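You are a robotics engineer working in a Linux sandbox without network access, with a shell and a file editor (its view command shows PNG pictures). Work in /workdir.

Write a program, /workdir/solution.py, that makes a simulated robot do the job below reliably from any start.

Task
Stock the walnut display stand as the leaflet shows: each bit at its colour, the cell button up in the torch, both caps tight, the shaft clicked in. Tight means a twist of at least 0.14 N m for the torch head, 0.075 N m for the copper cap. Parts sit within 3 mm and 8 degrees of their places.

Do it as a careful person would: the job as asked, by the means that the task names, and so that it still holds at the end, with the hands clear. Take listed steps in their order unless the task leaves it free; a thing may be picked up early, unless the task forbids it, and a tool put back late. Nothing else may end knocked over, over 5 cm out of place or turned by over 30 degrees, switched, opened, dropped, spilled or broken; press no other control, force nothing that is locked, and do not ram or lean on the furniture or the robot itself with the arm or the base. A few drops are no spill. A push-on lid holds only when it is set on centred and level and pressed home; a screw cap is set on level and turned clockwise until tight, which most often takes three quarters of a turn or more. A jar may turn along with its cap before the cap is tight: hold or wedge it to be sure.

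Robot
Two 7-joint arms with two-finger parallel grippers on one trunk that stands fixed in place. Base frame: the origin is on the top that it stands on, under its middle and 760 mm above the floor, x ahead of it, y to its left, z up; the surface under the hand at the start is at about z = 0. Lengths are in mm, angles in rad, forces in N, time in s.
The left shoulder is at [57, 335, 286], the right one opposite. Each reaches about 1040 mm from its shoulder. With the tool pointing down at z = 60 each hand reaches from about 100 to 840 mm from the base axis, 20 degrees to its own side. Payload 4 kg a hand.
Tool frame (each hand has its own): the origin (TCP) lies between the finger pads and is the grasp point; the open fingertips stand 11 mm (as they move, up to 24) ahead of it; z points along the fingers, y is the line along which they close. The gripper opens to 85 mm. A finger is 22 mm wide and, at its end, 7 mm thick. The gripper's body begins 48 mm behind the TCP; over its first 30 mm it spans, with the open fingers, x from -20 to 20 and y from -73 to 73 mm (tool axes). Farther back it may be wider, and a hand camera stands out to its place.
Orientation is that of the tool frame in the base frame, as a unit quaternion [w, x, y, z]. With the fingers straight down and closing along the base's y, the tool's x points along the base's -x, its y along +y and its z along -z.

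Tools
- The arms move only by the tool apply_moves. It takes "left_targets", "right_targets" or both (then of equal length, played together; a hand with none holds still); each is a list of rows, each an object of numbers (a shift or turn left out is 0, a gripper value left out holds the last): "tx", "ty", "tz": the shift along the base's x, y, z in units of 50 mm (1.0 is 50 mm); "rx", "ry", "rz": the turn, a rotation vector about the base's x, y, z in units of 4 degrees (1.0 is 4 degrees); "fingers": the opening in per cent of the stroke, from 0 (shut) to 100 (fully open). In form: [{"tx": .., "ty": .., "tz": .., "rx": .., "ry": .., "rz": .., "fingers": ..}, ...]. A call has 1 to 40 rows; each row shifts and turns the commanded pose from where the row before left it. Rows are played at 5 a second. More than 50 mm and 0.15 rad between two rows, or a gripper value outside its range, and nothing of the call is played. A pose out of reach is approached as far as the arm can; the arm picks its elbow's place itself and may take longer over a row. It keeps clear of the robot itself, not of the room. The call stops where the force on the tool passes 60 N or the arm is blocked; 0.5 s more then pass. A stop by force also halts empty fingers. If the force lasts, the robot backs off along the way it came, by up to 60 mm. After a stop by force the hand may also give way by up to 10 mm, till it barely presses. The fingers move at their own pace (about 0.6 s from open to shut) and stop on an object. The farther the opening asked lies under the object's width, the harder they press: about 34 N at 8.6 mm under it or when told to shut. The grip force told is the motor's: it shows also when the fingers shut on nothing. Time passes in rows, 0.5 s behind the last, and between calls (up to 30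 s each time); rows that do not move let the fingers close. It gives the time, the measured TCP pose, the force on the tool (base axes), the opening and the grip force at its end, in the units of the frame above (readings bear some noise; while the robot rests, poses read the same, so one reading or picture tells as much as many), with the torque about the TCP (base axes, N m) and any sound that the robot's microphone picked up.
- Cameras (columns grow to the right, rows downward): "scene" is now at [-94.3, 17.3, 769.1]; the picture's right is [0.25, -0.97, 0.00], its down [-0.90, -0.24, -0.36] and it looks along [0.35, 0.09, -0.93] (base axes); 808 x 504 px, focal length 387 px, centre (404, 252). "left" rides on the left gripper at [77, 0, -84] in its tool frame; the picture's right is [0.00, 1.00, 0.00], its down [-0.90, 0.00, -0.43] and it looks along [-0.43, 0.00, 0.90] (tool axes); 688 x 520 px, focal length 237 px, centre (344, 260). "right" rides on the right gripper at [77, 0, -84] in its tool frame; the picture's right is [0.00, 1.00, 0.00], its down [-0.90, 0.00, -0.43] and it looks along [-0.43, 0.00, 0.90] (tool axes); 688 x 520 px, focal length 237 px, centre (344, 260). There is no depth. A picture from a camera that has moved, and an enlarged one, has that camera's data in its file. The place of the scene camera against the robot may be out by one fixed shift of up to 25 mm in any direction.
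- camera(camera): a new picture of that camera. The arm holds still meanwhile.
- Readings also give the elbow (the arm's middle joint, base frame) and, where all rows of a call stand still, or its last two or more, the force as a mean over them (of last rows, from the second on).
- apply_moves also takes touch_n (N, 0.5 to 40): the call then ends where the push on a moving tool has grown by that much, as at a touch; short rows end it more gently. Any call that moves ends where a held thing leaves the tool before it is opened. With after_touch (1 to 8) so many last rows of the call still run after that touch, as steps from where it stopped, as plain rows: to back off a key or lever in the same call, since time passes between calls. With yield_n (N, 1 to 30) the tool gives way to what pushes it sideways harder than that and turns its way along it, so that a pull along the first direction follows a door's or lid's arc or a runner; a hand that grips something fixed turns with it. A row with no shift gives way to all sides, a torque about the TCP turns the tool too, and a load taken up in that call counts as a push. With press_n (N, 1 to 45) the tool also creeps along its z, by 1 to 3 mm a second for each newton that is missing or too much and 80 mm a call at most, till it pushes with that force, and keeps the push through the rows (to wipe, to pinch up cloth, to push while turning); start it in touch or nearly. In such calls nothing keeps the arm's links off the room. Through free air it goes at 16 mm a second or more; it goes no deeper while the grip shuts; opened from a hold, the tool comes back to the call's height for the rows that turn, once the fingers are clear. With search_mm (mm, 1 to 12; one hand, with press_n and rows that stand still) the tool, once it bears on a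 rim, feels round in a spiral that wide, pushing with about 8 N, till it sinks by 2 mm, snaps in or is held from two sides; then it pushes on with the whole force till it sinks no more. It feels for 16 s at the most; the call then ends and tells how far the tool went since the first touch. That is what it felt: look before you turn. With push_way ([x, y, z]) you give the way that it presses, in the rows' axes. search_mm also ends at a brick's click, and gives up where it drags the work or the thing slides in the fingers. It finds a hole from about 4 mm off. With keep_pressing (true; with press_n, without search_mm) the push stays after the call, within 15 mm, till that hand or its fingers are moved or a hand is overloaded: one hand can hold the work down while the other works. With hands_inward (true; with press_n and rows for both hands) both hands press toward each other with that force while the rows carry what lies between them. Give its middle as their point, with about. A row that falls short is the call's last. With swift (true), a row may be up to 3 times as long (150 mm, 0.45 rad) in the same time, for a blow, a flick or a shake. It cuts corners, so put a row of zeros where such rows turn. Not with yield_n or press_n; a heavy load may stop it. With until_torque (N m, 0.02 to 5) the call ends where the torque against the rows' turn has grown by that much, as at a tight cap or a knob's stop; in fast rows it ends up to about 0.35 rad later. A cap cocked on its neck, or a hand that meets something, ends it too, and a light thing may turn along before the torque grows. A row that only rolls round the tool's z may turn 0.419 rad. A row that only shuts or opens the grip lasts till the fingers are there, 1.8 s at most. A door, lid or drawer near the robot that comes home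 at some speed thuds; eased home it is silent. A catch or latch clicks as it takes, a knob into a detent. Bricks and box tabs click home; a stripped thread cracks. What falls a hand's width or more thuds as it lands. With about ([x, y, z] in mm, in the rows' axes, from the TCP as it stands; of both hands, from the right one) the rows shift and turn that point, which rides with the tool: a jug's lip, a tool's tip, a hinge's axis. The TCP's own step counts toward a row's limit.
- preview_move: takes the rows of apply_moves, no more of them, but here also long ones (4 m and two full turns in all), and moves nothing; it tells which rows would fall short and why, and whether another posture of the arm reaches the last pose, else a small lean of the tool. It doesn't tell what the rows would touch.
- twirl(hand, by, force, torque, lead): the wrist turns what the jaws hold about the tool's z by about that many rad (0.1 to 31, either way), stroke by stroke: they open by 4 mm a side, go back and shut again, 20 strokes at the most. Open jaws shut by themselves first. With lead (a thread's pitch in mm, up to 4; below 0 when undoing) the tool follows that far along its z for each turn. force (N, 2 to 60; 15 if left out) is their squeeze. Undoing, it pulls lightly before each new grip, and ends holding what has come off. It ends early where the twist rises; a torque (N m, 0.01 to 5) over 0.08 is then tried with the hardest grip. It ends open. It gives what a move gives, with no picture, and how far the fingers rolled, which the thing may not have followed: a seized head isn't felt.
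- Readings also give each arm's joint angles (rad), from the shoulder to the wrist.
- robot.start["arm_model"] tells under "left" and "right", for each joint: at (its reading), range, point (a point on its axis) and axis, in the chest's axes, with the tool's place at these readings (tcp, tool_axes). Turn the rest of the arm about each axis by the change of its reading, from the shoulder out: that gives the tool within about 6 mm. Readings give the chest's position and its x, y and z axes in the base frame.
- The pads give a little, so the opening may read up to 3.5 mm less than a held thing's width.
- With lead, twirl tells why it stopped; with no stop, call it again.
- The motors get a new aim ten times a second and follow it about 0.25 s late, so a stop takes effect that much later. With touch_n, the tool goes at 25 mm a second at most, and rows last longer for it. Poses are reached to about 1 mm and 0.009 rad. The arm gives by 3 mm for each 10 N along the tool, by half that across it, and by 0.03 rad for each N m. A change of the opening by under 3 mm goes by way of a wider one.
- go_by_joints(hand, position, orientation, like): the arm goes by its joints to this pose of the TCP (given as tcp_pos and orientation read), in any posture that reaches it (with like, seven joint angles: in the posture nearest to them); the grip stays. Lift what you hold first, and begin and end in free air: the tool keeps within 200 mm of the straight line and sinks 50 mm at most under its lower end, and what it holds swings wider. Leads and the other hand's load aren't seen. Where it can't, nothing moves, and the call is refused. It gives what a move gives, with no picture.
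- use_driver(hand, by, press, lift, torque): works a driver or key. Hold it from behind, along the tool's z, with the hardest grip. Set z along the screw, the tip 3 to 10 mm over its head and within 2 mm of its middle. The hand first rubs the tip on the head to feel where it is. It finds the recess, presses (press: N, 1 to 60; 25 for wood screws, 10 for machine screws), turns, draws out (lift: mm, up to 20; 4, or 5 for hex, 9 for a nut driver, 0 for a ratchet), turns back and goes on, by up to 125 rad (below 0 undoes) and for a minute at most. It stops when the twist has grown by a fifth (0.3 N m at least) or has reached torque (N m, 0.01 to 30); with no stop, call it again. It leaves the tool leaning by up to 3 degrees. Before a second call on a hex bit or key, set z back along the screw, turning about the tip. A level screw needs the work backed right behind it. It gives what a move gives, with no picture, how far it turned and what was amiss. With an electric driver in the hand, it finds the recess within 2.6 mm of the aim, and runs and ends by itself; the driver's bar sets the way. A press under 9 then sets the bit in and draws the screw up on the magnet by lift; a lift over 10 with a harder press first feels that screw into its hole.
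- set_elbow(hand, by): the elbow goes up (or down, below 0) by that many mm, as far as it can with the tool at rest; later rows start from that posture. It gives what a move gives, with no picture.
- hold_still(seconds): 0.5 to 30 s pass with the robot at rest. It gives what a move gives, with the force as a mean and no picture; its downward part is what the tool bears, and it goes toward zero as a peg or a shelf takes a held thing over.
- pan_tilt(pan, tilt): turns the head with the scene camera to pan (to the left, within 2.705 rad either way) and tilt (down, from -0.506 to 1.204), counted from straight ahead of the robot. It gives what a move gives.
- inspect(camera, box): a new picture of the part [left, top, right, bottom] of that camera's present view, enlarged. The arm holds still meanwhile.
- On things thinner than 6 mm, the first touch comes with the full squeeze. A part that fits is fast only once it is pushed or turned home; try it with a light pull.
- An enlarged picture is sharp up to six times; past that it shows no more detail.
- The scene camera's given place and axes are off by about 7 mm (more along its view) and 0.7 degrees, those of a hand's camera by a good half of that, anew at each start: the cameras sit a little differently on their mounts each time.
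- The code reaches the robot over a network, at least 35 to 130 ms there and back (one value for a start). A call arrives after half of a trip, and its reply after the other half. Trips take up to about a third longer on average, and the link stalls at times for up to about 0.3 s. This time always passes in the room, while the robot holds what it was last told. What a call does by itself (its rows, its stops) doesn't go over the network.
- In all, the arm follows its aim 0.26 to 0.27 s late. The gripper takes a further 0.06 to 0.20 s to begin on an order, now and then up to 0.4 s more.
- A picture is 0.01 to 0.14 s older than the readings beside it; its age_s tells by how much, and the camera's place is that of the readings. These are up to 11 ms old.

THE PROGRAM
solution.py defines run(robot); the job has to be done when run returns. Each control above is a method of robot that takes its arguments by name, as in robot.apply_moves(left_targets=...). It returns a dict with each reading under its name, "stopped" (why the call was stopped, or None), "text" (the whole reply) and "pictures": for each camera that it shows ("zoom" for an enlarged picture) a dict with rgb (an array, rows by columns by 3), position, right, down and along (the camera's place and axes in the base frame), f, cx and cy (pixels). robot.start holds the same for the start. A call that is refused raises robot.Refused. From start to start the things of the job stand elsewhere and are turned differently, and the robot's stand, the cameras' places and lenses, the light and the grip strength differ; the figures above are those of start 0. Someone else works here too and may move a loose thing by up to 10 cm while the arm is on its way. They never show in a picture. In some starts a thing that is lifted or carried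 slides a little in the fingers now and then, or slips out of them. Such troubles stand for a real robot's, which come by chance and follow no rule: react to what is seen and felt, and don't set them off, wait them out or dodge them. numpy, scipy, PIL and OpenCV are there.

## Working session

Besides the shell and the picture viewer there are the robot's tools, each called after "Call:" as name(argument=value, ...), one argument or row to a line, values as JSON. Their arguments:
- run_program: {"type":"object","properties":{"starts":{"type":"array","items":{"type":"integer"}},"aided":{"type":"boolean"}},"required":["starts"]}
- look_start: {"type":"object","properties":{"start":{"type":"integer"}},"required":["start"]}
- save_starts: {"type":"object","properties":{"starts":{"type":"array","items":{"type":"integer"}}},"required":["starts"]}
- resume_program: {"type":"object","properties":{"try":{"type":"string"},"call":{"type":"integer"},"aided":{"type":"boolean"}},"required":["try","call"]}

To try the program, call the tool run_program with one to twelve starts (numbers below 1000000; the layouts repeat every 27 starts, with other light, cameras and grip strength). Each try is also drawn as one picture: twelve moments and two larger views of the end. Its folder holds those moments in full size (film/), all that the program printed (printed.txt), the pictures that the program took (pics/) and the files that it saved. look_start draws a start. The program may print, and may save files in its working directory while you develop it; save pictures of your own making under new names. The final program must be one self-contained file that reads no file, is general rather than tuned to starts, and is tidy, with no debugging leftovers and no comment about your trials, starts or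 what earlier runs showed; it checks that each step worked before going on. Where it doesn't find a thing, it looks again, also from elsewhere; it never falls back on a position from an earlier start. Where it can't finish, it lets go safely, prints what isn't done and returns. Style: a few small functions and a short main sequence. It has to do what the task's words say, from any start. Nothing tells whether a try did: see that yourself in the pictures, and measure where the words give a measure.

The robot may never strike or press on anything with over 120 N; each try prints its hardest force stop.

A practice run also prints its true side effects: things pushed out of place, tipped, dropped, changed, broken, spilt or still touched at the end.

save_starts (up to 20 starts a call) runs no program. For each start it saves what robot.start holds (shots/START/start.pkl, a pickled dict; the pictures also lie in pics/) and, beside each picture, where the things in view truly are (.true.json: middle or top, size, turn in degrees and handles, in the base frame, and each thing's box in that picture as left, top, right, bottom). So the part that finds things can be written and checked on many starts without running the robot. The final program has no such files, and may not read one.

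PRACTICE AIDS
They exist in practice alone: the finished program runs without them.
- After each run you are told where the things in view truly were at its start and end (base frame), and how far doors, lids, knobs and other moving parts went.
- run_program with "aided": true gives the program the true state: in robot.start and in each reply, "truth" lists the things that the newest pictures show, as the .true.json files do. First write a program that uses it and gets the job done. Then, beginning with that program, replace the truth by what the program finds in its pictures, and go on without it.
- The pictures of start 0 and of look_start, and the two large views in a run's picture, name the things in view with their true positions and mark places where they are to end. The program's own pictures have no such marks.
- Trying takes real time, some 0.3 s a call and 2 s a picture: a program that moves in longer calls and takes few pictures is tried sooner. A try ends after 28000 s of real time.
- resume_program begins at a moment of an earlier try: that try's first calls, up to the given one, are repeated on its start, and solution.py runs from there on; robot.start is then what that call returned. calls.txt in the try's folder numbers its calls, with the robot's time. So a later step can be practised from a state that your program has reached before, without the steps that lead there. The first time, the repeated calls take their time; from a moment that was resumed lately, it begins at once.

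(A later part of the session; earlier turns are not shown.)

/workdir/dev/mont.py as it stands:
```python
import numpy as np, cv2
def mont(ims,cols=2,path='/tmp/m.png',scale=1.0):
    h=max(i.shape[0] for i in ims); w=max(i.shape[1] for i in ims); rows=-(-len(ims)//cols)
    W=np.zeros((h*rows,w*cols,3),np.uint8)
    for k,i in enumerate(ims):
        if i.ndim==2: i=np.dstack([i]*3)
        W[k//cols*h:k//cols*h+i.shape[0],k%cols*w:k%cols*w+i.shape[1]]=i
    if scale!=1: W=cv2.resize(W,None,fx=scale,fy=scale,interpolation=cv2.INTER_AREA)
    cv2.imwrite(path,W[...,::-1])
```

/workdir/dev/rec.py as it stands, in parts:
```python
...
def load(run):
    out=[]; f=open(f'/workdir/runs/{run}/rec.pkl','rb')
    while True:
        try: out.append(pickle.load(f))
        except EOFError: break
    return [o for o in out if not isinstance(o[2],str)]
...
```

```bash
cd /workdir/dev; ./lh 020_start55 0 330 | head -150
```

```text
[ 41 70.9] support ['stand'] 0.59
[ 41 70.9] support ['stand'] 0.58
[ 41 70.9] support ['stand'] 0.58
[ 41 70.9] support ['stand'] 0.63
[ 41 70.9] support ['stand'] 0.69
[ 41 70.9] support ['stand'] 0.72
[ 41 70.9] support ['stand'] 0.73
[ 41 70.9] support ['stand'] 0.75
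[ 41 70.9] calibrate True (259.0,-15.5,0.0 y-87.0 t0.0) [-0.16 5.23 0.03][-0.17 -0.08 -0.31] [ 1.06 0.29 -9.88][-0.27 0.32 0.07]
[ 41 70.9] --- survey torch barrel
[ 41 70.9] find_board beige tray 0.47 (273.1,-255.2,0.0 y-90.0 t0.0)
[ 41 70.9] find_board grey tray 0.41 (254.9,236.2,0.0 y-88.8 t0.0)
[ 41 70.9] find_board leaflet 0.50 (376.6,9.1,0.0 y-90.5 t0.0)
[ 41 70.9] leads_for torch barrel [[511,-258,35],[273,-484,13]]
[ 41 70.9] leads_for driver handle [[470,262,38],[260,-388,11]]
[ 41 70.9] leads_for copper capsule [[240,-340,25]]
[ 59 134.4] examine torch barrel 0.54 sup 0.58 views 2 (513.6,-258.5,0.7 y155.6 t0.3)
[ 59 134.4] examine torch barrel 0.29 sup 0.28 views 3 (307.9,-457.9,12.7 z>-178 t90.4 r84)
[ 59 134.4] examine driver handle 0.62 sup 0.60 views 3 (470.9,262.0,1.9 y-146.2 t0.2)
[ 59 134.4] examine driver handle 0.37 sup 0.32 views 3 (284.5,-385.0,11.8 z>-178 t87.0 r10)
[ 59 134.4] examine copper capsule 0.63 sup 0.54 views 3 (241.2,-339.4,0.7 y162.4 t0.5)
[ 59 134.4] settle copper capsule None (241.1,-339.2,0.0 y162.4 t0.0)
[ 59 134.4] settle driver handle None (470.8,262.0,0.0 y-146.2 t0.0)
[ 59 134.4] settle torch barrel None (513.4,-258.4,0.0 y155.6 t0.0)
[ 59 134.4] ===== torch barrel
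[ 62 155.1] plan_move torch barrel right cost 4.0 pick(513.8,-262.0,59.0 z>96 t165.0 r-0) put(281.4,91.6,69.0 z>-87 t165.0 r0) span 24.0 to stand drop 0
[ 65 163.1] support ['torch barrel'] 0.21
[ 65 163.1] refit torch barrel 0.58 (512.6,-257.4,0.0 y156.2 t0.0)
[ 71 177.9] fit_load torch barrel 0.25 moved [ 0.22 0.44 -0.09] [-0.2 0.25 0.05]
[ 74 181.4] fit_load torch barrel 0.52 moved [ 0.22 0.16 -0.05] [-0.07 0.16 0.02]
[ 74 181.4] fit_swing torch barrel moved [-0.72 0. 0.2 ]
[ 77 184.3] fit_load torch barrel 0.47 moved [ 0.33 0.04 -0.07] [-0.02 0.23 0.01]
[ 77 184.3] fit_swing torch barrel moved [-0.48 0. 0.13]
[ 80 187.3] fit_load torch barrel 0.45 moved [-0.06 -0.18 0.02] [ 0.14 0.03 -0.03]
[ 80 187.3] fit_swing torch barrel moved [-1.46 0. 0.35]
[ 83 190.3] fit_load torch barrel 0.47 moved [ 0.13 -0.15 -0.02] [ 0.18 0.11 -0.04]
[ 83 190.3] fit_swing torch barrel moved [-1.47 -0. 0.3 ]
[ 86 193.3] fit_load torch barrel 0.46 moved [ 0.04 -0.11 -0. ] [ 0.14 0.07 -0.03]
[ 86 193.3] fit_swing torch barrel moved [-1.48 0. 0.25]
[ 89 196.2] fit_load torch barrel 0.45 moved [ 0.28 -0.19 -0.05] [ 0.23 0.2 -0.03]
[ 89 196.2] fit_swing torch barrel moved [-0.99 -0. 0.15]
[ 92 199.1] fit_load torch barrel 0.44 moved [ 0.24 -0.16 -0.11] [ 0.18 0.37 -0.02]
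[ 92 199.1] fit_swing torch barrel moved [-1.24 -0. 0.16]
[ 95 202.2] fit_load torch barrel 0.43 moved [ 0.11 0.03 -0.11] [ 0.08 0.3 -0.01]
[ 95 202.2] fit_swing torch barrel moved [-0.75 0. 0.08]
[ 98 205.2] fit_load torch barrel 0.42 moved [ 0.29 0.11 -0.06] [-0.04 0.25 0. ]
[101 208.0] fit_load torch barrel 0.44 moved [ 0.15 0.04 -0.08] [-0.02 0.25 0. ]
[101 208.0] fit_swing torch barrel moved [-0.5 -0. 0.05]
[102 209.7] insert torch barrel False off [-0.74 -3.44 21.7 ] depth 22
[105 212.4] fit_load torch barrel 0.30 moved [ 0.33 0.03 -0.05] [ 0.01 0.25 -0. ]
[108 216.5] fit_load torch barrel 0.42 moved [ 0.17 -0.02 -0.01] [ 0.04 0.1 -0. ]
[108 216.5] fit_swing torch barrel moved [-0.5 -0. 0.05]
[111 219.5] fit_load torch barrel 0.42 moved [ 0.26 -0. -0.08] [ 0.01 0.32 -0. ]
[111 219.5] fit_swing torch barrel moved [-0.5 0. 0.05]
[114 222.4] fit_load torch barrel 0.41 moved [ 0.15 0.04 -0.03] [-0.06 0.17 0.01]
[117 225.2] fit_load torch barrel 0.44 moved [ 0.05 0.03 -0.06] [-0.03 0.19 0. ]
[117 225.2] fit_swing torch barrel moved [-0.5 0. 0.05]
[120 227.8] fit_load torch barrel 0.40 moved [ 0.16 0.02 -0.09] [-0.06 0.28 0. ]
[120 227.8] fit_swing torch barrel moved [-0.5 0. 0.04]
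[123 230.6] fit_load torch barrel 0.41 moved [ 0.18 0. -0.11] [-0.02 0.36 0. ]
[123 230.6] fit_swing torch barrel moved [-0.25 0. 0.02]
[126 232.9] fit_load torch barrel 0.42 moved [0.71 0. 0.04] [-0.01 0.63 0. ]
[126 232.9] fit_swing torch barrel moved [-0.5 0. 0.05]
[129 235.4] fit_load torch barrel 0.45 moved [ 0.38 -0.03 0.03] [ 0.06 0.48 -0. ]
[129 235.4] fit_swing torch barrel moved [-0.75 -0. 0.06]
[132 238.4] fit_load torch barrel 0.41 moved [-0. 0.05 0.04] [-0.05 -0.07 0. ]
[132 238.4] fit_swing torch barrel moved [-0.75 -0. 0.05]
[135 241.4] fit_load torch barrel 0.38 moved [ 0.24 0.01 -0.03] [-0.02 0.21 0. ]
[136 243.0] insert torch barrel False off [ 0.26 -1.41 21.49] depth 22
[139 250.9] fit_load torch barrel 0.27 moved [-0.15 0.11 0.04] [-0.08 -0.14 0. ]
[140 252.4] insert torch barrel False off [ 0.82 1.26 22.3 ] depth 0
[143 255.2] fit_load torch barrel 0.27 moved [-0.1 0.17 0.03] [-0.15 -0.06 0.01]
[144 256.6] insert torch barrel False off [-1.2 -1.01 21.88] depth 0
[148 261.5] PRINT torch barrel: the torch barrel could not be put back
[148 261.5] --- survey torch barrel
[160 283.0] leads_for torch barrel [[511,-257,36]]
[168 310.7] examine torch barrel 0.56 sup 0.55 views 2 (511.4,-257.0,0.7 y-83.8 t0.1)
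[168 310.7] settle torch barrel None (511.3,-257.0,0.0 y-83.8 t0.0)
[171 322.6] plan_move torch barrel right cost 5.4 pick(512.2,-264.9,68.4 z>96 t152.0 r180) put(287.9,92.1,78.4 z>-147 t152.0 r180) span 24.0 to stand drop 0
[174 326.4] support ['torch barrel'] 0.35
[174 326.4] refit torch barrel 0.67 (512.2,-257.1,0.0 y-84.5 t0.0)
[180 340.0] REFUSED go_by_joints it found no way there; nothing moved
[182 344.9] fit_load torch barrel 0.33 moved [-0.08 -0.82 0.02] [0.41 0.12 0.22]
[183 347.9] insert torch barrel True off [ 1.04 -0.24 0.28] depth 0
[185 351.1] PRINT torch barrel: the right hand cannot get there
[187 351.1] plan_move torch barrel right cost 5.4 pick(512.9,-263.7,59.4 z>96 t152.0 r-0) put(275.4,90.7,69.4 z>-27 t152.0 r0) span 24.0 to stand drop 0
[190 357.3] support ['torch barrel'] 0.11
[190 357.3] refit torch barrel 0.53 (513.3,-255.7,0.0 y-83.7 t0.0)
[198 379.2] fit_load torch barrel 0.58 moved [-1.32 0.49 -1.49] [-0.09 -0.2 0.05]
[201 386.3] insert torch barrel True off [ 0.02 -0.03 2.18] depth 22
[204 388.9] refit torch barrel 0.56 (281.6,87.8,10.0 y153.8 t0.0)
[204 388.9] ===== driver handle
[205 390.8] REFUSED go_by_joints it found no way there; nothing moved
[208 395.1] plan_move driver handle left cost 4.5 pick(470.5,265.9,55.2 z>-86 t165.0 r0) put(284.0,32.4,65.2 z>93 t165.0 r0) span 21.0 to stand drop 0
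[211 399.7] support ['driver handle'] 0.50
[211 399.7] refit driver handle 0.60 (470.7,261.1,0.0 y-146.5 t0.0)
[217 413.9] fit_load driver handle 0.63 moved [-0.21 0. -2.62] [ 0.02 0.01 -0.01]
[220 420.7] insert driver handle True off [0.12 0.18 1.92] depth 22
[223 423.4] refit driver handle 0.57 (284.6,37.3,10.0 y33.7 t0.0)
[223 423.4] ===== copper capsule
[225 423.4] plan_move copper capsule left cost 6.0 pick(240.0,-334.3,55.3 z>-78 t165.0 r-180) put(282.5,-16.3,65.3 z>33 t165.0 r180) span 17.0 to stand drop 0
[230 430.2] support ['copper capsule'] 0.48
[230 430.2] refit copper capsule 0.58 (241.3,-338.5,0.0 y161.4 t0.0)
[236 441.1] fit_load copper capsule 0.41 moved [-0.38 -0.05 -0.05] [ 0.11 -0.49 0.03]
[238 446.6] insert copper capsule True off [-0.45 0.36 -0.34] depth 22
[241 449.5] refit copper capsule 0.41 (286.9,-13.4,10.0 y-86.7 t0.0)
[241 449.5] ===== cell
[243 449.5] plan_move cell left cost 4.4 pick(330.8,-245.5,63.3 y-135.0 t180.0) put(282.4,87.6,107.3 y-131.4 t180.0) span 18.0 to torch barrel drop 34
[246 453.4] support ['cell'] 0.56
[252 463.7] refit torch barrel 0.51 (280.6,87.5,10.0 y153.4 t0.0)
[252 463.7] fit_load cell 0.65 moved [-0.15 0.19 0.05] [-0.22 0.17 -0. ]
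[254 469.9] insert cell True off [-0.34 1.07 -1.65] depth 32
[257 472.6] ===== copper cap
[259 472.6] plan_move copper cap left cost 4.4 pick(269.0,-257.4,46.2 y119.9 t180.0) put(286.6,-13.4,85.5 y123.4 t180.0) span 20.0 to copper capsule drop 0
[262 477.6] support ['copper cap'] 0.55
[268 486.6] refit copper capsule 0.40 (287.2,-13.2,10.0 y-86.3 t0.0)
[268 486.6] fit_load copper cap 0.64 moved [-0. -0.08 0.01] [0.05 0.4 0. ]
[271 490.2] refit copper capsule 0.49 (286.7,-14.0,10.0 y-86.6 t0.0)
[271 490.2] fit_load copper cap 0.54 moved [-0.09 0.03 -0.02] [ 0. 0.04 -0. ]
[274 493.2] refit copper capsule 0.53 (286.5,-13.3,10.0 y-87.0 t0.0)
[274 493.2] fit_load copper cap 0.50 moved [-0.01 -0.01 -0.04] [ 0.01 0.09 -0. ]
[277 496.3] refit copper capsule 0.49 (286.7,-13.5,10.0 y-87.5 t0.0)
[277 496.3] fit_load copper cap 0.48 moved [0.01 0.01 0.01] [ 0.02 0.09 -0. ]
[280 499.4] refit copper capsule 0.52 (286.5,-13.8,10.0 y-87.9 t0.0)
[280 499.4] fit_load copper cap 0.50 moved [ 0.05 -0.02 -0.03] [ 0.03 0.1 -0. ]
[283 502.4] refit copper capsule 0.43 (286.7,-14.0,10.0 y-88.0 t0.0)
[283 502.4] fit_load copper cap 0.50 moved [-0.05 0. -0.04] [ 0.02 -0.16 -0. ]
[286 505.3] refit copper capsule 0.57 (286.8,-13.4,10.0 y-87.7 t0.0)
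[286 505.3] fit_load copper cap 0.47 moved [0.04 0.03 0.01] [-0. 0.06 0. ]
[289 508.4] refit copper capsule 0.48 (287.3,-13.2,10.0 y-87.0 t0.0)
[289 508.4] fit_load copper cap 0.49 moved [-0.04 -0.01 -0.01] [ 0.01 -0.04 -0. ]
[292 511.5] refit copper capsule 0.52 (286.7,-12.6,10.0 y-86.9 t0.0)
[292 511.5] fit_load copper cap 0.53 moved [-0.01 -0.03 -0.01] [-0.01 0.28 0. ]
[295 514.5] refit copper capsule 0.47 (286.1,-13.6,10.0 y-86.7 t0.0)
[295 514.5] fit_load copper cap 0.50 moved [ 0.1 -0.01 -0.04] [ 0.01 0.21 -0. ]
[298 517.7] refit copper capsule 0.45 (286.2,-14.1,10.0 y-86.8 t0.0)
[298 517.7] fit_load copper cap 0.52 moved [ 0.05 0.02 -0.02] [ 0.01 -0. -0. ]
[299 519.5] insert copper cap False off [-0.08 -2.09 1.74] depth 2.7
[302 521.4] refit copper capsule 0.26 (284.1,-12.8,10.0 y-86.4 t0.0)
[302 521.4] fit_load copper cap 0.52 moved [0.12 0.01 0.05] [ 0.03 0.04 -0. ]
[305 525.3] refit copper capsule 0.55 (285.7,-13.3,10.0 y-87.1 t0.0)
[305 525.3] fit_load copper cap 0.49 moved [ 0.02 0.02 -0.05] [ 0.04 -0.02 -0. ]
[308 528.5] refit copper capsule 0.52 (285.7,-13.2,10.0 y-87.0 t0.0)
[308 528.5] fit_load copper cap 0.53 moved [-0.06 -0. -0.07] [ 0.04 0.19 -0. ]
[311 531.6] refit copper capsule 0.47 (285.9,-13.1,10.0 y-87.0 t0.0)
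[311 531.6] fit_load copper cap 0.51 moved [-0. 0. -0.03] [ 0.02 0.21 -0. ]
[314 534.6] refit copper capsule 0.46 (285.8,-13.3,10.0 y-87.0 t0.0)
[314 534.6] fit_load copper cap 0.54 moved [ 0.02 0.01 -0. ] [ 0.03 0.21 -0. ]
[317 537.4] refit copper capsule 0.45 (285.9,-13.5,10.0 y-86.7 t0.0)
[317 537.4] fit_load copper cap 0.52 moved [ 0.05 -0.03 -0.04] [ 0.04 0.25 -0. ]
```

View /workdir/runs/020_start55/film.png

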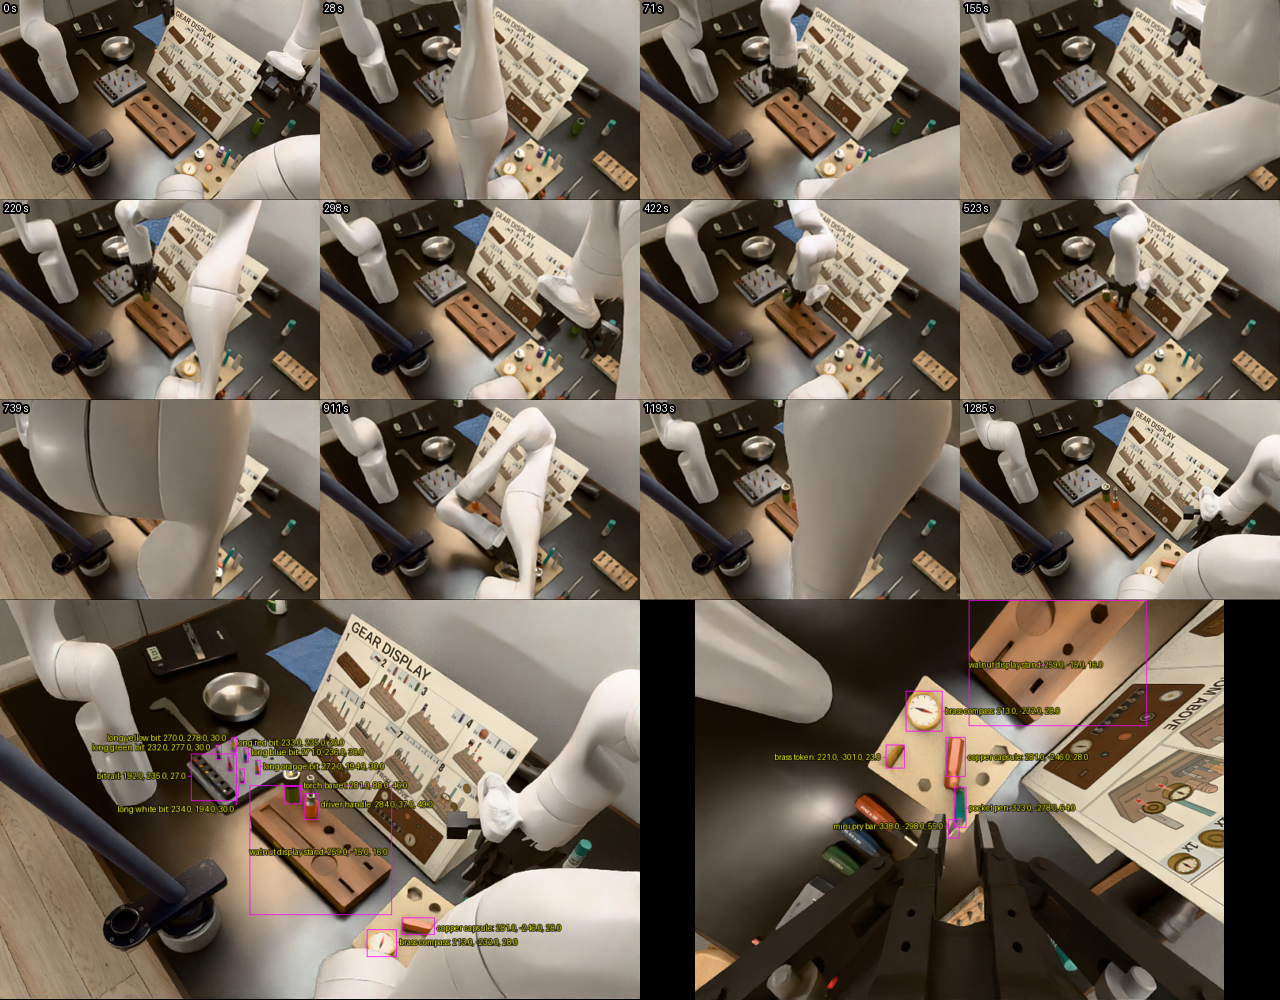

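```bash
cd /workdir/dev; W=220 ./lg 020_start55 60 86 | grep -v take_aim; echo ...; W=220 ./lg 020_start55 132 150 | grep -v take_aim
```

```text
[ 60 155.1] l 19 [290.9,520.7,328.6] F [-0.2,0.0,0.3] o 85.5 j7 1.2 
[ 62 155.1] plan_move torch barrel right cost 4.0 pick(513.8,-262.0,59.0 z>96 t165.0 r-0) put(281.4,91.6,69.0 z>-87 t165.0 r0) span 24.0 to stand drop 0
[ 63 163.1] r 36 [512.8,-261.1,128.6] F [0.9,-0.1,0.7] o 53.0 j7 -1.4 
[ 65 163.1] support ['torch barrel'] 0.21
[ 65 163.1] refit torch barrel 0.58 (512.6,-257.4,0.0 y156.2 t0.0)
[ 66 165.3] r 2 [511.7,-261.3,105.4] F [-0.4,0.3,0.6] o 33.2 j7 -1.4 
[ 67 167.9] r 10 {'touch_n': 4} [513.0,-261.3,59.2] F [-0.2,-0.6,0.1] o 33.2 j7 -1.4 
[ 68 168.9] r 1 [512.9,-261.4,59.3] F [0.0,-0.7,1.1] o 24.2 j7 -1.4 
[ 69 170.9] r 3 [512.2,-261.4,79.1] F [0.6,0.4,-0.4] o 24.2 j7 -1.4 
[ 70 177.9] r 31 [281.5,91.5,112.3] F [-0.4,-0.4,-0.6] o 24.2 j7 -0.1 
[ 71 177.9] slide stand 0.66 (259.4,-15.3,0.0 y-86.9 t0.0)
[ 71 177.9] fit_load torch barrel 0.25 moved [ 0.22 0.44 -0.09] [-0.2 0.25 0.05]
[ 72 179.6] r 3 [280.6,91.1,94.1] F [0.3,-1.1,-1.2] o 24.2 j7 -0.1 
[ 73 181.4] r 14 {'touch_n': 5} [280.9,91.1,90.2] F [-0.7,-1.3,0.9] o 24.2 j7 -0.1 @ 6: TOUCH
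[ 74 181.4] fit_load torch barrel 0.52 moved [ 0.22 0.16 -0.05] [-0.07 0.16 0.02]
[ 74 181.4] fit_swing torch barrel moved [-0.72 0. 0.2 ]
[ 75 182.5] r 1 [281.4,91.0,92.9] F [-1.6,-3.3,-1.7] o 24.2 j7 -0.1 
[ 76 184.3] r 14 {'touch_n': 5} [281.1,90.8,90.2] F [-2.2,-3.1,0.4] o 24.2 j7 -0.1 @ 6: TOUCH
[ 77 184.3] fit_load torch barrel 0.47 moved [ 0.33 0.04 -0.07] [-0.02 0.23 0.01]
[ 77 184.3] fit_swing torch barrel moved [-0.48 0. 0.13]
[ 78 185.4] r 1 [281.6,90.9,92.6] F [-0.6,-3.9,-1.7] o 24.2 j7 -0.1 
[ 79 187.3] r 14 {'touch_n': 5} [281.9,91.3,90.4] F [-0.5,-2.9,1.3] o 24.2 j7 -0.1 @ 7: TOUCH
[ 80 187.3] fit_load torch barrel 0.45 moved [-0.06 -0.18 0.02] [ 0.14 0.03 -0.03]
[ 80 187.3] fit_swing torch barrel moved [-1.46 0. 0.35]
[ 81 188.4] r 1 [281.0,90.3,92.5] F [-0.2,-3.4,-1.8] o 24.2 j7 -0.1 
[ 82 190.3] r 14 {'touch_n': 5} [281.5,91.1,90.3] F [-0.3,-2.9,0.5] o 24.2 j7 -0.1 @ 7: TOUCH
[ 83 190.3] fit_load torch barrel 0.47 moved [ 0.13 -0.15 -0.02] [ 0.18 0.11 -0.04]
[ 83 190.3] fit_swing torch barrel moved [-1.47 -0. 0.3 ]
[ 84 191.4] r 1 [281.0,90.8,92.5] F [-1.4,-4.3,-2.4] o 24.2 j7 -0.1 
[ 85 193.3] r 14 {'touch_n': 5} [281.6,90.9,90.4] F [-0.9,-2.7,1.4] o 24.2 j7 -0.1 @ 6: TOUCH
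[ 86 193.3] fit_load torch barrel 0.46 moved [ 0.04 -0.11 -0. ] [ 0.14 0.07 -0.03]
[ 86 193.3] fit_swing torch barrel moved [-1.48 0. 0.25]
<run_path>.Mishap: the pen does not go in
During handling of the above exception,another exception occurred:
<run_path>.Mishap: the beige tray is not where it was
During handling of the above exception,another exception occurred:
<run_path>.Mishap: the pen could not be put back
During handling of the above exception,another exception occurred:
RuntimeError: too many mishaps
...
[132 238.4] fit_load torch barrel 0.41 moved [-0. 0.05 0.04] [-0.05 -0.07 0. ]
[132 238.4] fit_swing torch barrel moved [-0.75 -0. 0.05]
[133 239.5] r 1 [280.9,87.2,93.3] F [1.3,-1.9,-2.7] o 24.2 j7 -0.1 
[134 241.4] r 14 {'touch_n': 5} [280.7,87.4,91.0] F [-0.5,-1.1,-0.5] o 24.2 j7 -0.1 @ 6: TOUCH
[135 241.4] fit_load torch barrel 0.38 moved [ 0.24 0.01 -0.03] [-0.02 0.21 0. ]
[136 243.0] r 11 {'touch_n': 10} [280.9,87.6,90.8] F [0.1,-0.4,0.8] o 24.2 j7 -0.1 @ 4: TOUCH
[136 243.0] insert torch barrel False off [ 0.26 -1.41 21.49] depth 22
[137 243.8] r 1 [280.8,87.7,100.3] F [1.5,-0.2,-0.9] o 24.2 j7 -0.1 
[138 250.9] r 31 [513.8,-255.9,81.5] F [-0.5,-0.8,4.5] o 24.2 j7 -1.8 
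[139 250.9] fit_load torch barrel 0.27 moved [-0.15 0.11 0.04] [-0.08 -0.14 0. ]
[140 252.4] r 10 {'touch_n': 5} [514.1,-256.0,81.6] F [0.4,-0.9,2.2] o 24.2 j7 -1.8 @ 3: TOUCH
[140 252.4] insert torch barrel False off [ 0.82 1.26 22.3 ] depth 0
[141 253.2] r 1 [512.9,-256.9,91.5] F [0.8,-0.2,0.1] o 24.2 j7 -1.8 
[142 255.2] r 7 [512.3,-257.6,81.5] F [1.2,-0.3,4.4] o 24.2 j7 -1.7 
[143 255.2] fit_load torch barrel 0.27 moved [-0.1 0.17 0.03] [-0.15 -0.06 0.01]
[144 256.6] r 10 {'touch_n': 5} [512.1,-258.3,81.2] F [0.5,-1.1,1.1] o 24.2 j7 -1.7 @ 2: TOUCH
[144 256.6] insert torch barrel False off [-1.2 -1.01 21.88] depth 0
[145 257.4] r 1 [512.4,-257.1,91.4] F [1.4,0.7,-0.2] o 24.2 j7 -1.7 
[146 258.8] r 19 {'touch_n': 4} [512.5,-257.7,81.4] F [0.9,-1.0,0.2] o 24.2 j7 -1.7 @ 4: TOUCH
[147 259.9] r 1 [512.4,-257.7,81.2] F [0.1,0.0,-0.8] o 34.3 j7 -1.7 
[148 261.5] r 5 [512.6,-257.1,151.7] F [0.1,0.1,0.6] o 34.3 j7 -1.7 
[148 261.5] PRINT torch barrel: the torch barrel could not be put back
[148 261.5] --- survey torch barrel
[149 269.4] r 36 [339.2,-190.2,390.2] F [-0.1,-1.0,0.3] o 85.4 j7 2.5 
[150 273.9] l 19 [340.3,189.5,389.7] F [0.0,-0.3,0.6] o 85.5 j7 2.6 
<run_path>.Mishap: the pen does not go in
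During handling of the above exception,another exception occurred:
<run_path>.Mishap: the beige tray is not where it was
During handling of the above exception,another exception occurred:
<run_path>.Mishap: the pen could not be put back
During handling of the above exception,another exception occurred:
RuntimeError: too many mishaps
```

```bash
cd /workdir/dev; cat src/c_motion.py; cat rec.py
```

```text
# ---------------------------------------------------------------- moving a hand

def path(start, end, step=40, whole_turns=0):
    """Poses from start to end, a row apart: a straight line, a swing of the tool's z and a roll."""
    axis = np.cross(start[:3, 2], end[:3, 2])
    swing = unit(axis) * np.arctan2(norm(axis), start[:3, 2] @ end[:3, 2])
    roll = turn_of(inv(rigid(turn=swing) @ start) @ end)[2] + 2 * np.pi * whole_turns
    shift = (end - start)[:3, 3]
    count = int(np.ceil(max(norm(shift) / step, np.hypot(norm(swing), roll) / 0.145) - 0.01))
    poses = []
    for share in np.arange(1, count + 1) / max(count, 1):
        poses.append(rigid(turn=swing * share) @ start @ rigid(turn=(0, 0, roll * share)))
        poses[-1][:3, 3] = start[:3, 3] + shift * share
    return poses


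def rows_through(poses):
    keys = "tx", "ty", "tz", "rx", "ry", "rz"
    return [dict(zip(keys, map(float, [*(b - a)[:3, 3] / 50, *turn_of(b @ inv(a)) / (4 * DEG)])))
            for a, b in zip(poses, poses[1:])]


class Hand:
    """One arm with its gripper and camera.

    pose is where the tool is. aim is where its rows count from: the robot does not tell it, and
    the tool scatters round it by up to a millimetre, so it is averaged over the moves since a stop.
    """

    def __init__(self, robot, side):
        self.robot, self.side, self.sign = robot, side, 1 if side == "left" else -1
        self.lens = Lens(side + " camera", local=LENS)
        self.reply, self.load, self.span, self.parked = robot.start, None, 0, False
        self.pose, self.aim, self.moves, self.heard = self.measured, self.measured, 0, ""
        self.lens.compare(reported_pose(robot.start["pictures"][side]), self.measured)

    def reading(self, name):
        return self.reply[f"{self.side}_{name}"]

    @property
    def measured(self):
        w, *xyz = self.reading("orientation")
        return rigid(self.reading("tcp_pos"), Rotation.from_quat([*xyz, w]).as_rotvec())

    @property
    def opening(self):
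        return self.reading("opening")

    def call(self, control, **arguments):
        """Uses a control; tells why it stopped, if it did."""
        self.reply = getattr(self.robot, control)(**arguments)
        before, self.pose = self.pose, self.measured
        self.heard += self.reply.get("heard") or ""
        if self.reply["stopped"] or not self.is_at(self.aim):
            self.aim, self.moves = self.pose, 1
        elif norm((self.pose - before)[:3, 3]) > 2:
            self.moves = min(self.moves + 1, 8)
            self.aim = blend(self.aim, self.pose, 1 / self.moves)
        self.check_load()
        return self.reply["stopped"]

    def rows(self, rows, **guard):
        return self.call("apply_moves", **{self.side + "_targets": rows}, **guard)

    def play(self, poses, opening=None, **guard):
        """Goes through poses; tells why it stopped, if it did."""
        for first in range(0, len(poses), 40):
            rows = rows_through([self.aim, *poses[first:first + 40]])
            if opening is not None:
                rows[len(rows) // 2]["fingers"] = min(opening / 0.85, 100)
            self.aim = poses[first:first + 40][-1]
            if self.rows(rows, **guard):
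                return self.reply["stopped"]
        return None

    def move(self, target, step=40, **guard):
        return self.play(path(self.aim, target, step), **guard)

    def grip(self, opening):
        self.rows([{"fingers": min(opening / 0.85, 100)}])

    def check_load(self):
        """Notes the loss of what the hand should hold."""
        if self.load and self.opening < self.span / 2:
            part, self.load = self.load, None
            part.last, part.parent, part.local = part.middle, None, None
            raise Mishap(f"the {part.name} slipped out of the fingers")

    def is_at(self, target):
        off = inv(target) @ self.measured
        return norm(off[:3, 3]) < 6 and norm(turn_of(off)) < 0.04

    def preview(self, poses):
        return self.robot.preview_move(**{self.side + "_targets": rows_through([self.aim, *poses])})["text"]

    def can_reach(self, target):
        """Whether the robot knows a posture that takes the tool there, clear of its own body."""
        poses = path(self.aim, raised(target, 120), whole_turns=self.way_round(target))[::-4][::-1]
        text = self.preview([*poses, target])
        return "fall short" not in text or "another" in text

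    def by_joints(self, target):
        """Goes to a pose in free air and takes the usual posture there."""
        *xyz, w = Rotation.from_matrix(target[:3, :3]).as_quat()
        before, self.aim, self.moves = self.aim, target, 8
        try:
            self.call("go_by_joints", hand=self.side, position=target[:3, 3].tolist(),
                      orientation=[float(value) for value in (w, *xyz)], like=posture(self.sign, target).tolist())
        except self.robot.Refused:
            self.aim, self.moves = before, 0

    def is_contorted(self):
        """Whether the elbow or the wrist has strayed from the usual posture."""
        angles, usual = np.array(self.reading("joint angles")), posture(self.sign, self.measured)
        return (norm(self.reading("elbow") - elbow_for(self.sign, self.measured)) > 110
                or np.abs(angles - usual)[[1, 3, 5]].max() > 0.6 or np.abs(angles - usual)[[0, 2, 4]].max() > 1.5)

    def way_round(self, target):
        """The whole turns to add to the shortest roll so that the wrist stays within its range."""
        wanted = self.sign * (posture(self.sign, target)[6] - self.reading("joint angles")[6])
        return round((wanted - turn_of(inv(self.pose) @ target)[2]) / (2 * np.pi))

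    def picture(self, box):
        picture = self.robot.inspect(camera=self.side, box=[int(round(side)) for side in box])["pictures"]["zoom"]
        self.lens.compare(reported_pose(picture), self.measured)
        view = View(picture, self.lens, self.opening)
        self.pose = view.tool
        return view

    def look(self, point, half_width):
        """An enlarged picture of what lies round a point."""
        camera = self.robot.start["pictures"][self.side]
        x, y, z = apply(inv(self.measured @ self.lens.pose), point)
        size = np.array(camera["rgb"].shape[1::-1])
        half = size / 2 * np.clip(2 * camera["f"] * half_width / z / size[0], 1 / 6, 0.99)
        centre = np.clip([camera["cx"] + camera["f"] * x / z, camera["cy"] + camera["f"] * y / z], half, size - half)
        return self.picture([*centre - half, *centre + half])


def route(hand, target, obstacles):
    """Poses along a low way over to a target that keeps the hand and its load clear of everything."""
    points = hand_points(round(hand.opening))[::3]
    if hand.load:
        points = np.vstack([points, apply(hand.load.local, hand.load.corners)])
    heights = np.array([hand.aim[2, 3], target[2, 3]])
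    start, end = raised(hand.aim, heights.min() - heights[0]), raised(target, heights.min() - heights[1])
    straight = [start, *path(start, end, 30 if hand.load else 38, hand.way_round(target))]
    shares, sideways = np.linspace(0, 1, len(straight)), unit(np.cross((end - start)[:3, 3], [0, 0, 1]))
    ways = []
    for bulge in (0, -40, 40, -80, 80) if hand.load and len(straight) > 4 else (0,):
        poses = [rigid(bulge * np.sin(np.pi * share) * sideways) @ where for share, where in zip(shares, straight)]
        rise = obstacles.headroom(np.vstack([apply(where, points) for where in poses]))
        rises = np.interp(shares, (0, 1), np.maximum(heights - heights.min(), rise))
        poses = [raised(where, by) for where, by in zip(poses, rises)]
        if not bulge or min(slack(hand.sign, where) for where in poses) > 0.15:
            ways.append((max(rise, 0) + abs(bulge) / 3, poses))
    return min(ways, key=lambda way: way[0])[1]


def travel(bench, hand, target, opening=None):
    """Takes a hand up, over and down to a pose in free air."""
    if hand.parked:
        hand.parked, hand.moves = False, 0
    obstacles = bench.obstacles()
    if hand.is_contorted():
        hand.move(raised(route(hand, target, obstacles)[0], 70))
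        hand.by_joints(hand.aim)
    corners = [hand.aim, *route(hand, target, obstacles), target]
    hand.play([where for start, end in zip(corners, corners[1:]) for where in path(start, end, 45)], opening)
    if not hand.is_at(target):
        way = route(hand, target, obstacles)
        up, over = (raised(end, max(way[0][2, 3], way[-1][2, 3]) + 90 - end[2, 3]) for end in (hand.aim, target))
        hand.move(up)
        hand.by_joints(over)
        if hand.is_at(over):
            hand.play(path(hand.aim, target), opening)
    if not hand.is_at(target):
        bench.failures.append((hand, target, 10))
        raise Mishap(f"the {hand.side} hand cannot get there")


# offline access to a run's record
import pickle,sys,time
exec(open('/workdir/solution.py').read())
from mont import mont
print=_print; _CFG.clear()
class R: pass
def load(run):
    out=[]; f=open(f'/workdir/runs/{run}/rec.pkl','rb')
    while True:
        try: out.append(pickle.load(f))
        except EOFError: break
    return [o for o in out if not isinstance(o[2],str)]
def bench_of(rec):
    r=R(); r.start=rec[0][2]; return Bench(r)
def view_of(rec,n,b):
    name,kw,rep=rec[n]; side=kw['camera']; hand=next(h for h in b.hands if h.side==side)
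    k=n-1
    while k>0 and not (rec[k][0] not in('inspect','preview_move') and (rec[k][1].get('hand')==side or side+'_targets' in rec[k][1])): k-=1
    hand.reply=rec[k][2]; pic=dict(rep['pictures']['zoom']); pic['rgb']=cv2.imdecode(pic['rgb'],1)
    hand.lens.compare(reported_pose(pic),hand.measured); v=View(pic,hand.lens,hand.opening); hand.pose=v.tool; v.raw=pic['rgb']; return v
def pics(rec): return [n for n,r in enumerate(rec) if r[0]=='inspect']
def snap(run,n):
    r=R(); return _load(f'/workdir/runs/{run}/snap/{n}.pkl',r)[0]
def draw(v,things,others=(),k=1):
    im=cv2.resize(v.raw,None,fx=k,fy=k,interpolation=cv2.INTER_CUBIC)
    for t in things:
        p,_,h=visible_edges(v,t,list(others))
        for (x,y),hh in zip(v.project(apply(t.pose,p)),h): cv2.circle(im,(int(((x+.5)*k-.5)*16),int(((y+.5)*k-.5)*16)),10,(0,255,255) if hh else (255,0,255),-1,cv2.LINE_AA,4)
    return im
def crop(v,p,o=(),S=400,span=None,also=()):
    x,y=v.project(p.middle); s=v.focal/norm(v.eye[:3,3]-p.middle); k=S/(s*(span or max(p.length*.9,50)))
    return cv2.warpAffine(draw(v,[p,*also],o,k=k),np.float32([[1,0,S/2-x*k],[0,1,S/2-y*k]]),(S,S))
def held(run):
    """(part name, view, nominal part) for the first put-hover picture of every part in a run"""
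    import re
    rec=load(run); log=open(f'/workdir/runs/{run}/log.txt').read().split('\n'); sn=sorted(int(f[:-4]) for f in _os.listdir(f'/workdir/runs/{run}/snap')); out=[]; seen=set()
    for l in log:
        m=re.match(r'\[ *(\d+) .*fit_load ([a-z ]+) \d',l)
        if m and m[2] not in seen:
            seen.add(m[2]); n=int(m[1]); b=snap(run,max(s for s in sn if s<n)); p=next(q for q in b.parts if q.name==m[2])
            new=next(q for q in make_parts(b.stand,*b.trays) if q.name==p.name); p.solids,p.lines,p.holes=new.solids,new.lines,new.holes
            v=view_of(rec,n,b); h=next(h for h in b.hands if h.side==rec[n][1]['camera'])
            g=max(k for k in range(n) if rec[k][0]=='apply_moves' and [r.get('fingers') for r in rec[k][1].get(h.side+'_targets',[])]==[0])
            i=max(k for k in range(g) if rec[k][0]=='inspect'); vi=view_of(rec,i,b); car=p.parent or p; sight(b,vi,car)
            h.reply=rec[g][2]; loc=inv(h.measured)@p.pose; loc[1,3]=0; h.pose=v.tool; p.parent,p.local=h,loc
            out.append((p,v,b))
    return out
def snaps(run): return sorted(int(f[:-4]) for f in _os.listdir(f'/workdir/runs/{run}/snap') if f.endswith('.pkl'))
class Stop(BaseException): pass
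class Fake:
    """gives the recorded replies in turn; state(n, fn) hooks can look at the bench"""
    class Refused(Exception): pass
    def __init__(s,rec,n,stop): s.rec,s.n,s.stop=rec,n,stop; s.start=rec[0][2]
    def __getattr__(s,name):
        def f(**kw):
            if s.n>=s.stop: raise Stop()
            if name=='preview_move' and s.rec[s.n+1][0]!=name: return {'text':''}
            while s.rec[s.n+1][0]=='preview_move' and name!='preview_move': s.n+=1
            s.n+=1; a,_,r=s.rec[s.n]; _S['n']=s.n
            if a!=name: print('replay diverges at',s.n,a,name); raise Stop()
            r=dict(r); r['pictures']={k:{**v,'rgb':cv2.imdecode(v['rgb'],1)} for k,v in r['pictures'].items()}
            tr=r.get('truth') or {}
            for t in (tr.get('things',[]) if isinstance(tr,dict) else tr): _S['truth'][t['name']]=t
            return r
        return f
_vi=View.__init__
def _vinit(s,picture,*a): _vi(s,picture,*a); s.raw=np.asarray(picture['rgb'])
View.__init__=_vinit
def replay(run,n,stop,log=False):
    rec=load(run); fake=Fake(rec,n,stop); b,k=_load(f'/workdir/runs/{run}/snap/{n}.pkl',fake)
    _S['log']=sys.stdout if log else None; _S['bench']=b
    try:
        for p in b.parts[k:]: stock(b,p)
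    except Stop: pass
    _S['log']=None
    return b
def after(name,fn):
    f=globals()[name]
    def g(*a,**k): r=f(*a,**k); fn(r,*a,**k); return r
    globals()[name]=g
```

```bash
cd /workdir/dev; cat mont.py; sed -n '/^def fit_load/,/^def find_board/p' src/b_vision.py; cat > t20.py <<'E'
exec(open('rec.py').read())
run=sys.argv[1]; rec=load(run); ns=[int(a) for a in sys.argv[2:]]
ims=[]
for n in ns:
    im=cv2.imdecode(rec[n][2]['pictures']['zoom']['rgb'],1).copy(); cv2.putText(im,str(n),(10,30),0,1,(255,255,0),2); ims.append(cv2.resize(im,None,fx=.75,fy=.75))
while len(ims)%3: ims.append(ims[0]*0)
cv2.imwrite('/tmp/o.png',np.vstack([np.hstack(ims[i:i+3]) for i in range(0,len(ims),3)])[...,::-1])
E
python3 t20.py 020_start55 65 71 74 105 139 198
```

```text
import numpy as np, cv2
def mont(ims,cols=2,path='/tmp/m.png',scale=1.0):
    h=max(i.shape[0] for i in ims); w=max(i.shape[1] for i in ims); rows=-(-len(ims)//cols)
    W=np.zeros((h*rows,w*cols,3),np.uint8)
    for k,i in enumerate(ims):
        if i.ndim==2: i=np.dstack([i]*3)
        W[k//cols*h:k//cols*h+i.shape[0],k%cols*w:k%cols*w+i.shape[1]]=i
    if scale!=1: W=cv2.resize(W,None,fx=scale,fy=scale,interpolation=cv2.INTER_AREA)
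    cv2.imwrite(path,W[...,::-1])
def fit_load(view, part, others, slip):
    """Fits a held part that may have slid by as much as slip, or swung, between the pads."""
    before, across = part.local, view.tool[:3, 1]
    along = unit([0, 0, 1] - across[2] * across)
    axes = rigid(view.tool[:3, 3])
    axes[:3, :3] = np.c_[np.cross(across, along), across, along]

    def fit(spread):
        adjust([(view, part)], [(part, axes, (0.4, 0.2, spread, 0.2, 0.4, 0))], others, (1.2, 0.8))
        return support([view], [part], others)

    score = fit(0.2)
    steady, part.local = blend(before, part.local, 0.6), before
    if slip:
        hunt([view], part, others, np.outer(np.linspace(-slip, slip, 41), along))
    if not slip or fit(1) < score + 0.1:
        part.local = steady
    return support([view], [part], others)


def fit_swing(view, part):
    """Finds how far a held part has swung between the pads, by where its colour ends at its lower end."""
    pivot = view.tool @ pose(z=fingertip(view.opening) - 9)
    points = apply(part.pose, visible_edges(view, part, [])[0])
    lowest = apply(part.pose, part.corners)[:, 2].min()
    points = points[points[:, 2] < lowest + 1.2]
    if len(points) < 4 or pivot[2, 3] - lowest < 25:
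        return

    def tones(swing, heights):
        pixels = view.project(apply(swing, points[:, None] + np.outer(heights, [0, 0, 1])))
        return np.sqrt(view.sample(view.rgb, pixels) + 15)

    own = np.median(tones(np.eye(4), range(7, 13)), axis=1, keepdims=True)
    shifts = np.arange(-24, 25) / 4
    swings = [pivot @ rigid(turn=(0, shift / (pivot[2, 3] - lowest), 0)) @ inv(pivot) for shift in shifts]
    unlike = np.array([np.tanh(norm(tones(swing, (-1.5, -0.7, 0.7, 1.5, 3)) - own, axis=2) / 3) for swing in swings])
    scores = np.mean(unlike @ [0.4, 0.6, -0.4, -0.3, -0.3], axis=1) - np.abs(shifts) / 50
    if scores.max() > scores[shifts == 0] + 0.08:
        part.put(part.parent, swings[scores.argmax()] @ part.pose)


def edge_map(views, points):
    """How edges run on a level grid of points, as complex numbers of twice their angle."""
    total, seen = 0, 0
    for view in views:
        pixels = view.project(points)
        flat = view.sample(np.sqrt(cv2.GaussianBlur(view.rgb, (0, 0), 1.2) + 15), pixels)
        runs = np.sum((np.gradient(flat, axis=0) + 1j * np.gradient(flat, axis=1)) ** 2, axis=2)
        shown = ~view.covers(view.mask(view.robot(), 4), pixels.reshape(-1, 2)).reshape(runs.shape)
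        total, seen = total + shown * runs / (np.abs(runs) + 0.15), seen + shown
    return gaussian_filter(total / np.maximum(seen, 1), 0.9).astype(np.complex64)


def board_guesses(views, thing, yaws, count=5, cell=3):
    """The poses at which a flat thing's lowest edges agree best with those in the pictures."""
    points, directions = dotted(sides_of(thing.lines + thing.holes), cell / 2)
    z = points[:, 2].min()
    points, directions = points[points[:, 2] < z + 1], directions[points[:, 2] < z + 1]
    shape = (256, 256 if len(views) == 1 else 384)
    cells = (np.moveaxis(np.indices(shape), 0, -1) - np.array(shape) / 2) * cell
    grid = np.dstack([cells + np.mean([view.eye[:2, 3] for view in views], 0), np.full(shape, z)])
    spectrum = fft2(edge_map(views, grid))
    scores = []
    for yaw in yaws:
        rows, columns = np.round(apply(pose(yaw=yaw), points)[:, :2] / cell).astype(int).T
        kernel = np.zeros(shape, np.complex64)
        np.add.at(kernel, (rows, columns), -(np.exp(1j * yaw * DEG) * (directions @ [1, 1j, 0])) ** 2)
        scores.append(ifft2(spectrum * fft2(kernel).conj()).real)
    scores, guesses = np.array(scores), []
    for _ in range(count):
        k, row, column = np.unravel_index(scores.argmax(), scores.shape)
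        guesses.append(pose(*grid[row, column, :2], yaw=yaws[k]))
        alike = np.abs((np.array(yaws) - yaws[k] + 180) % 360 - 180) < 20
        scores[alike, max(row - 8, 0):row + 9, max(column - 8, 0):column + 9] = -np.inf
    return guesses


def find_board(views, thing, riders=(), taken=(), yaws=range(0, 360, 3)):
```

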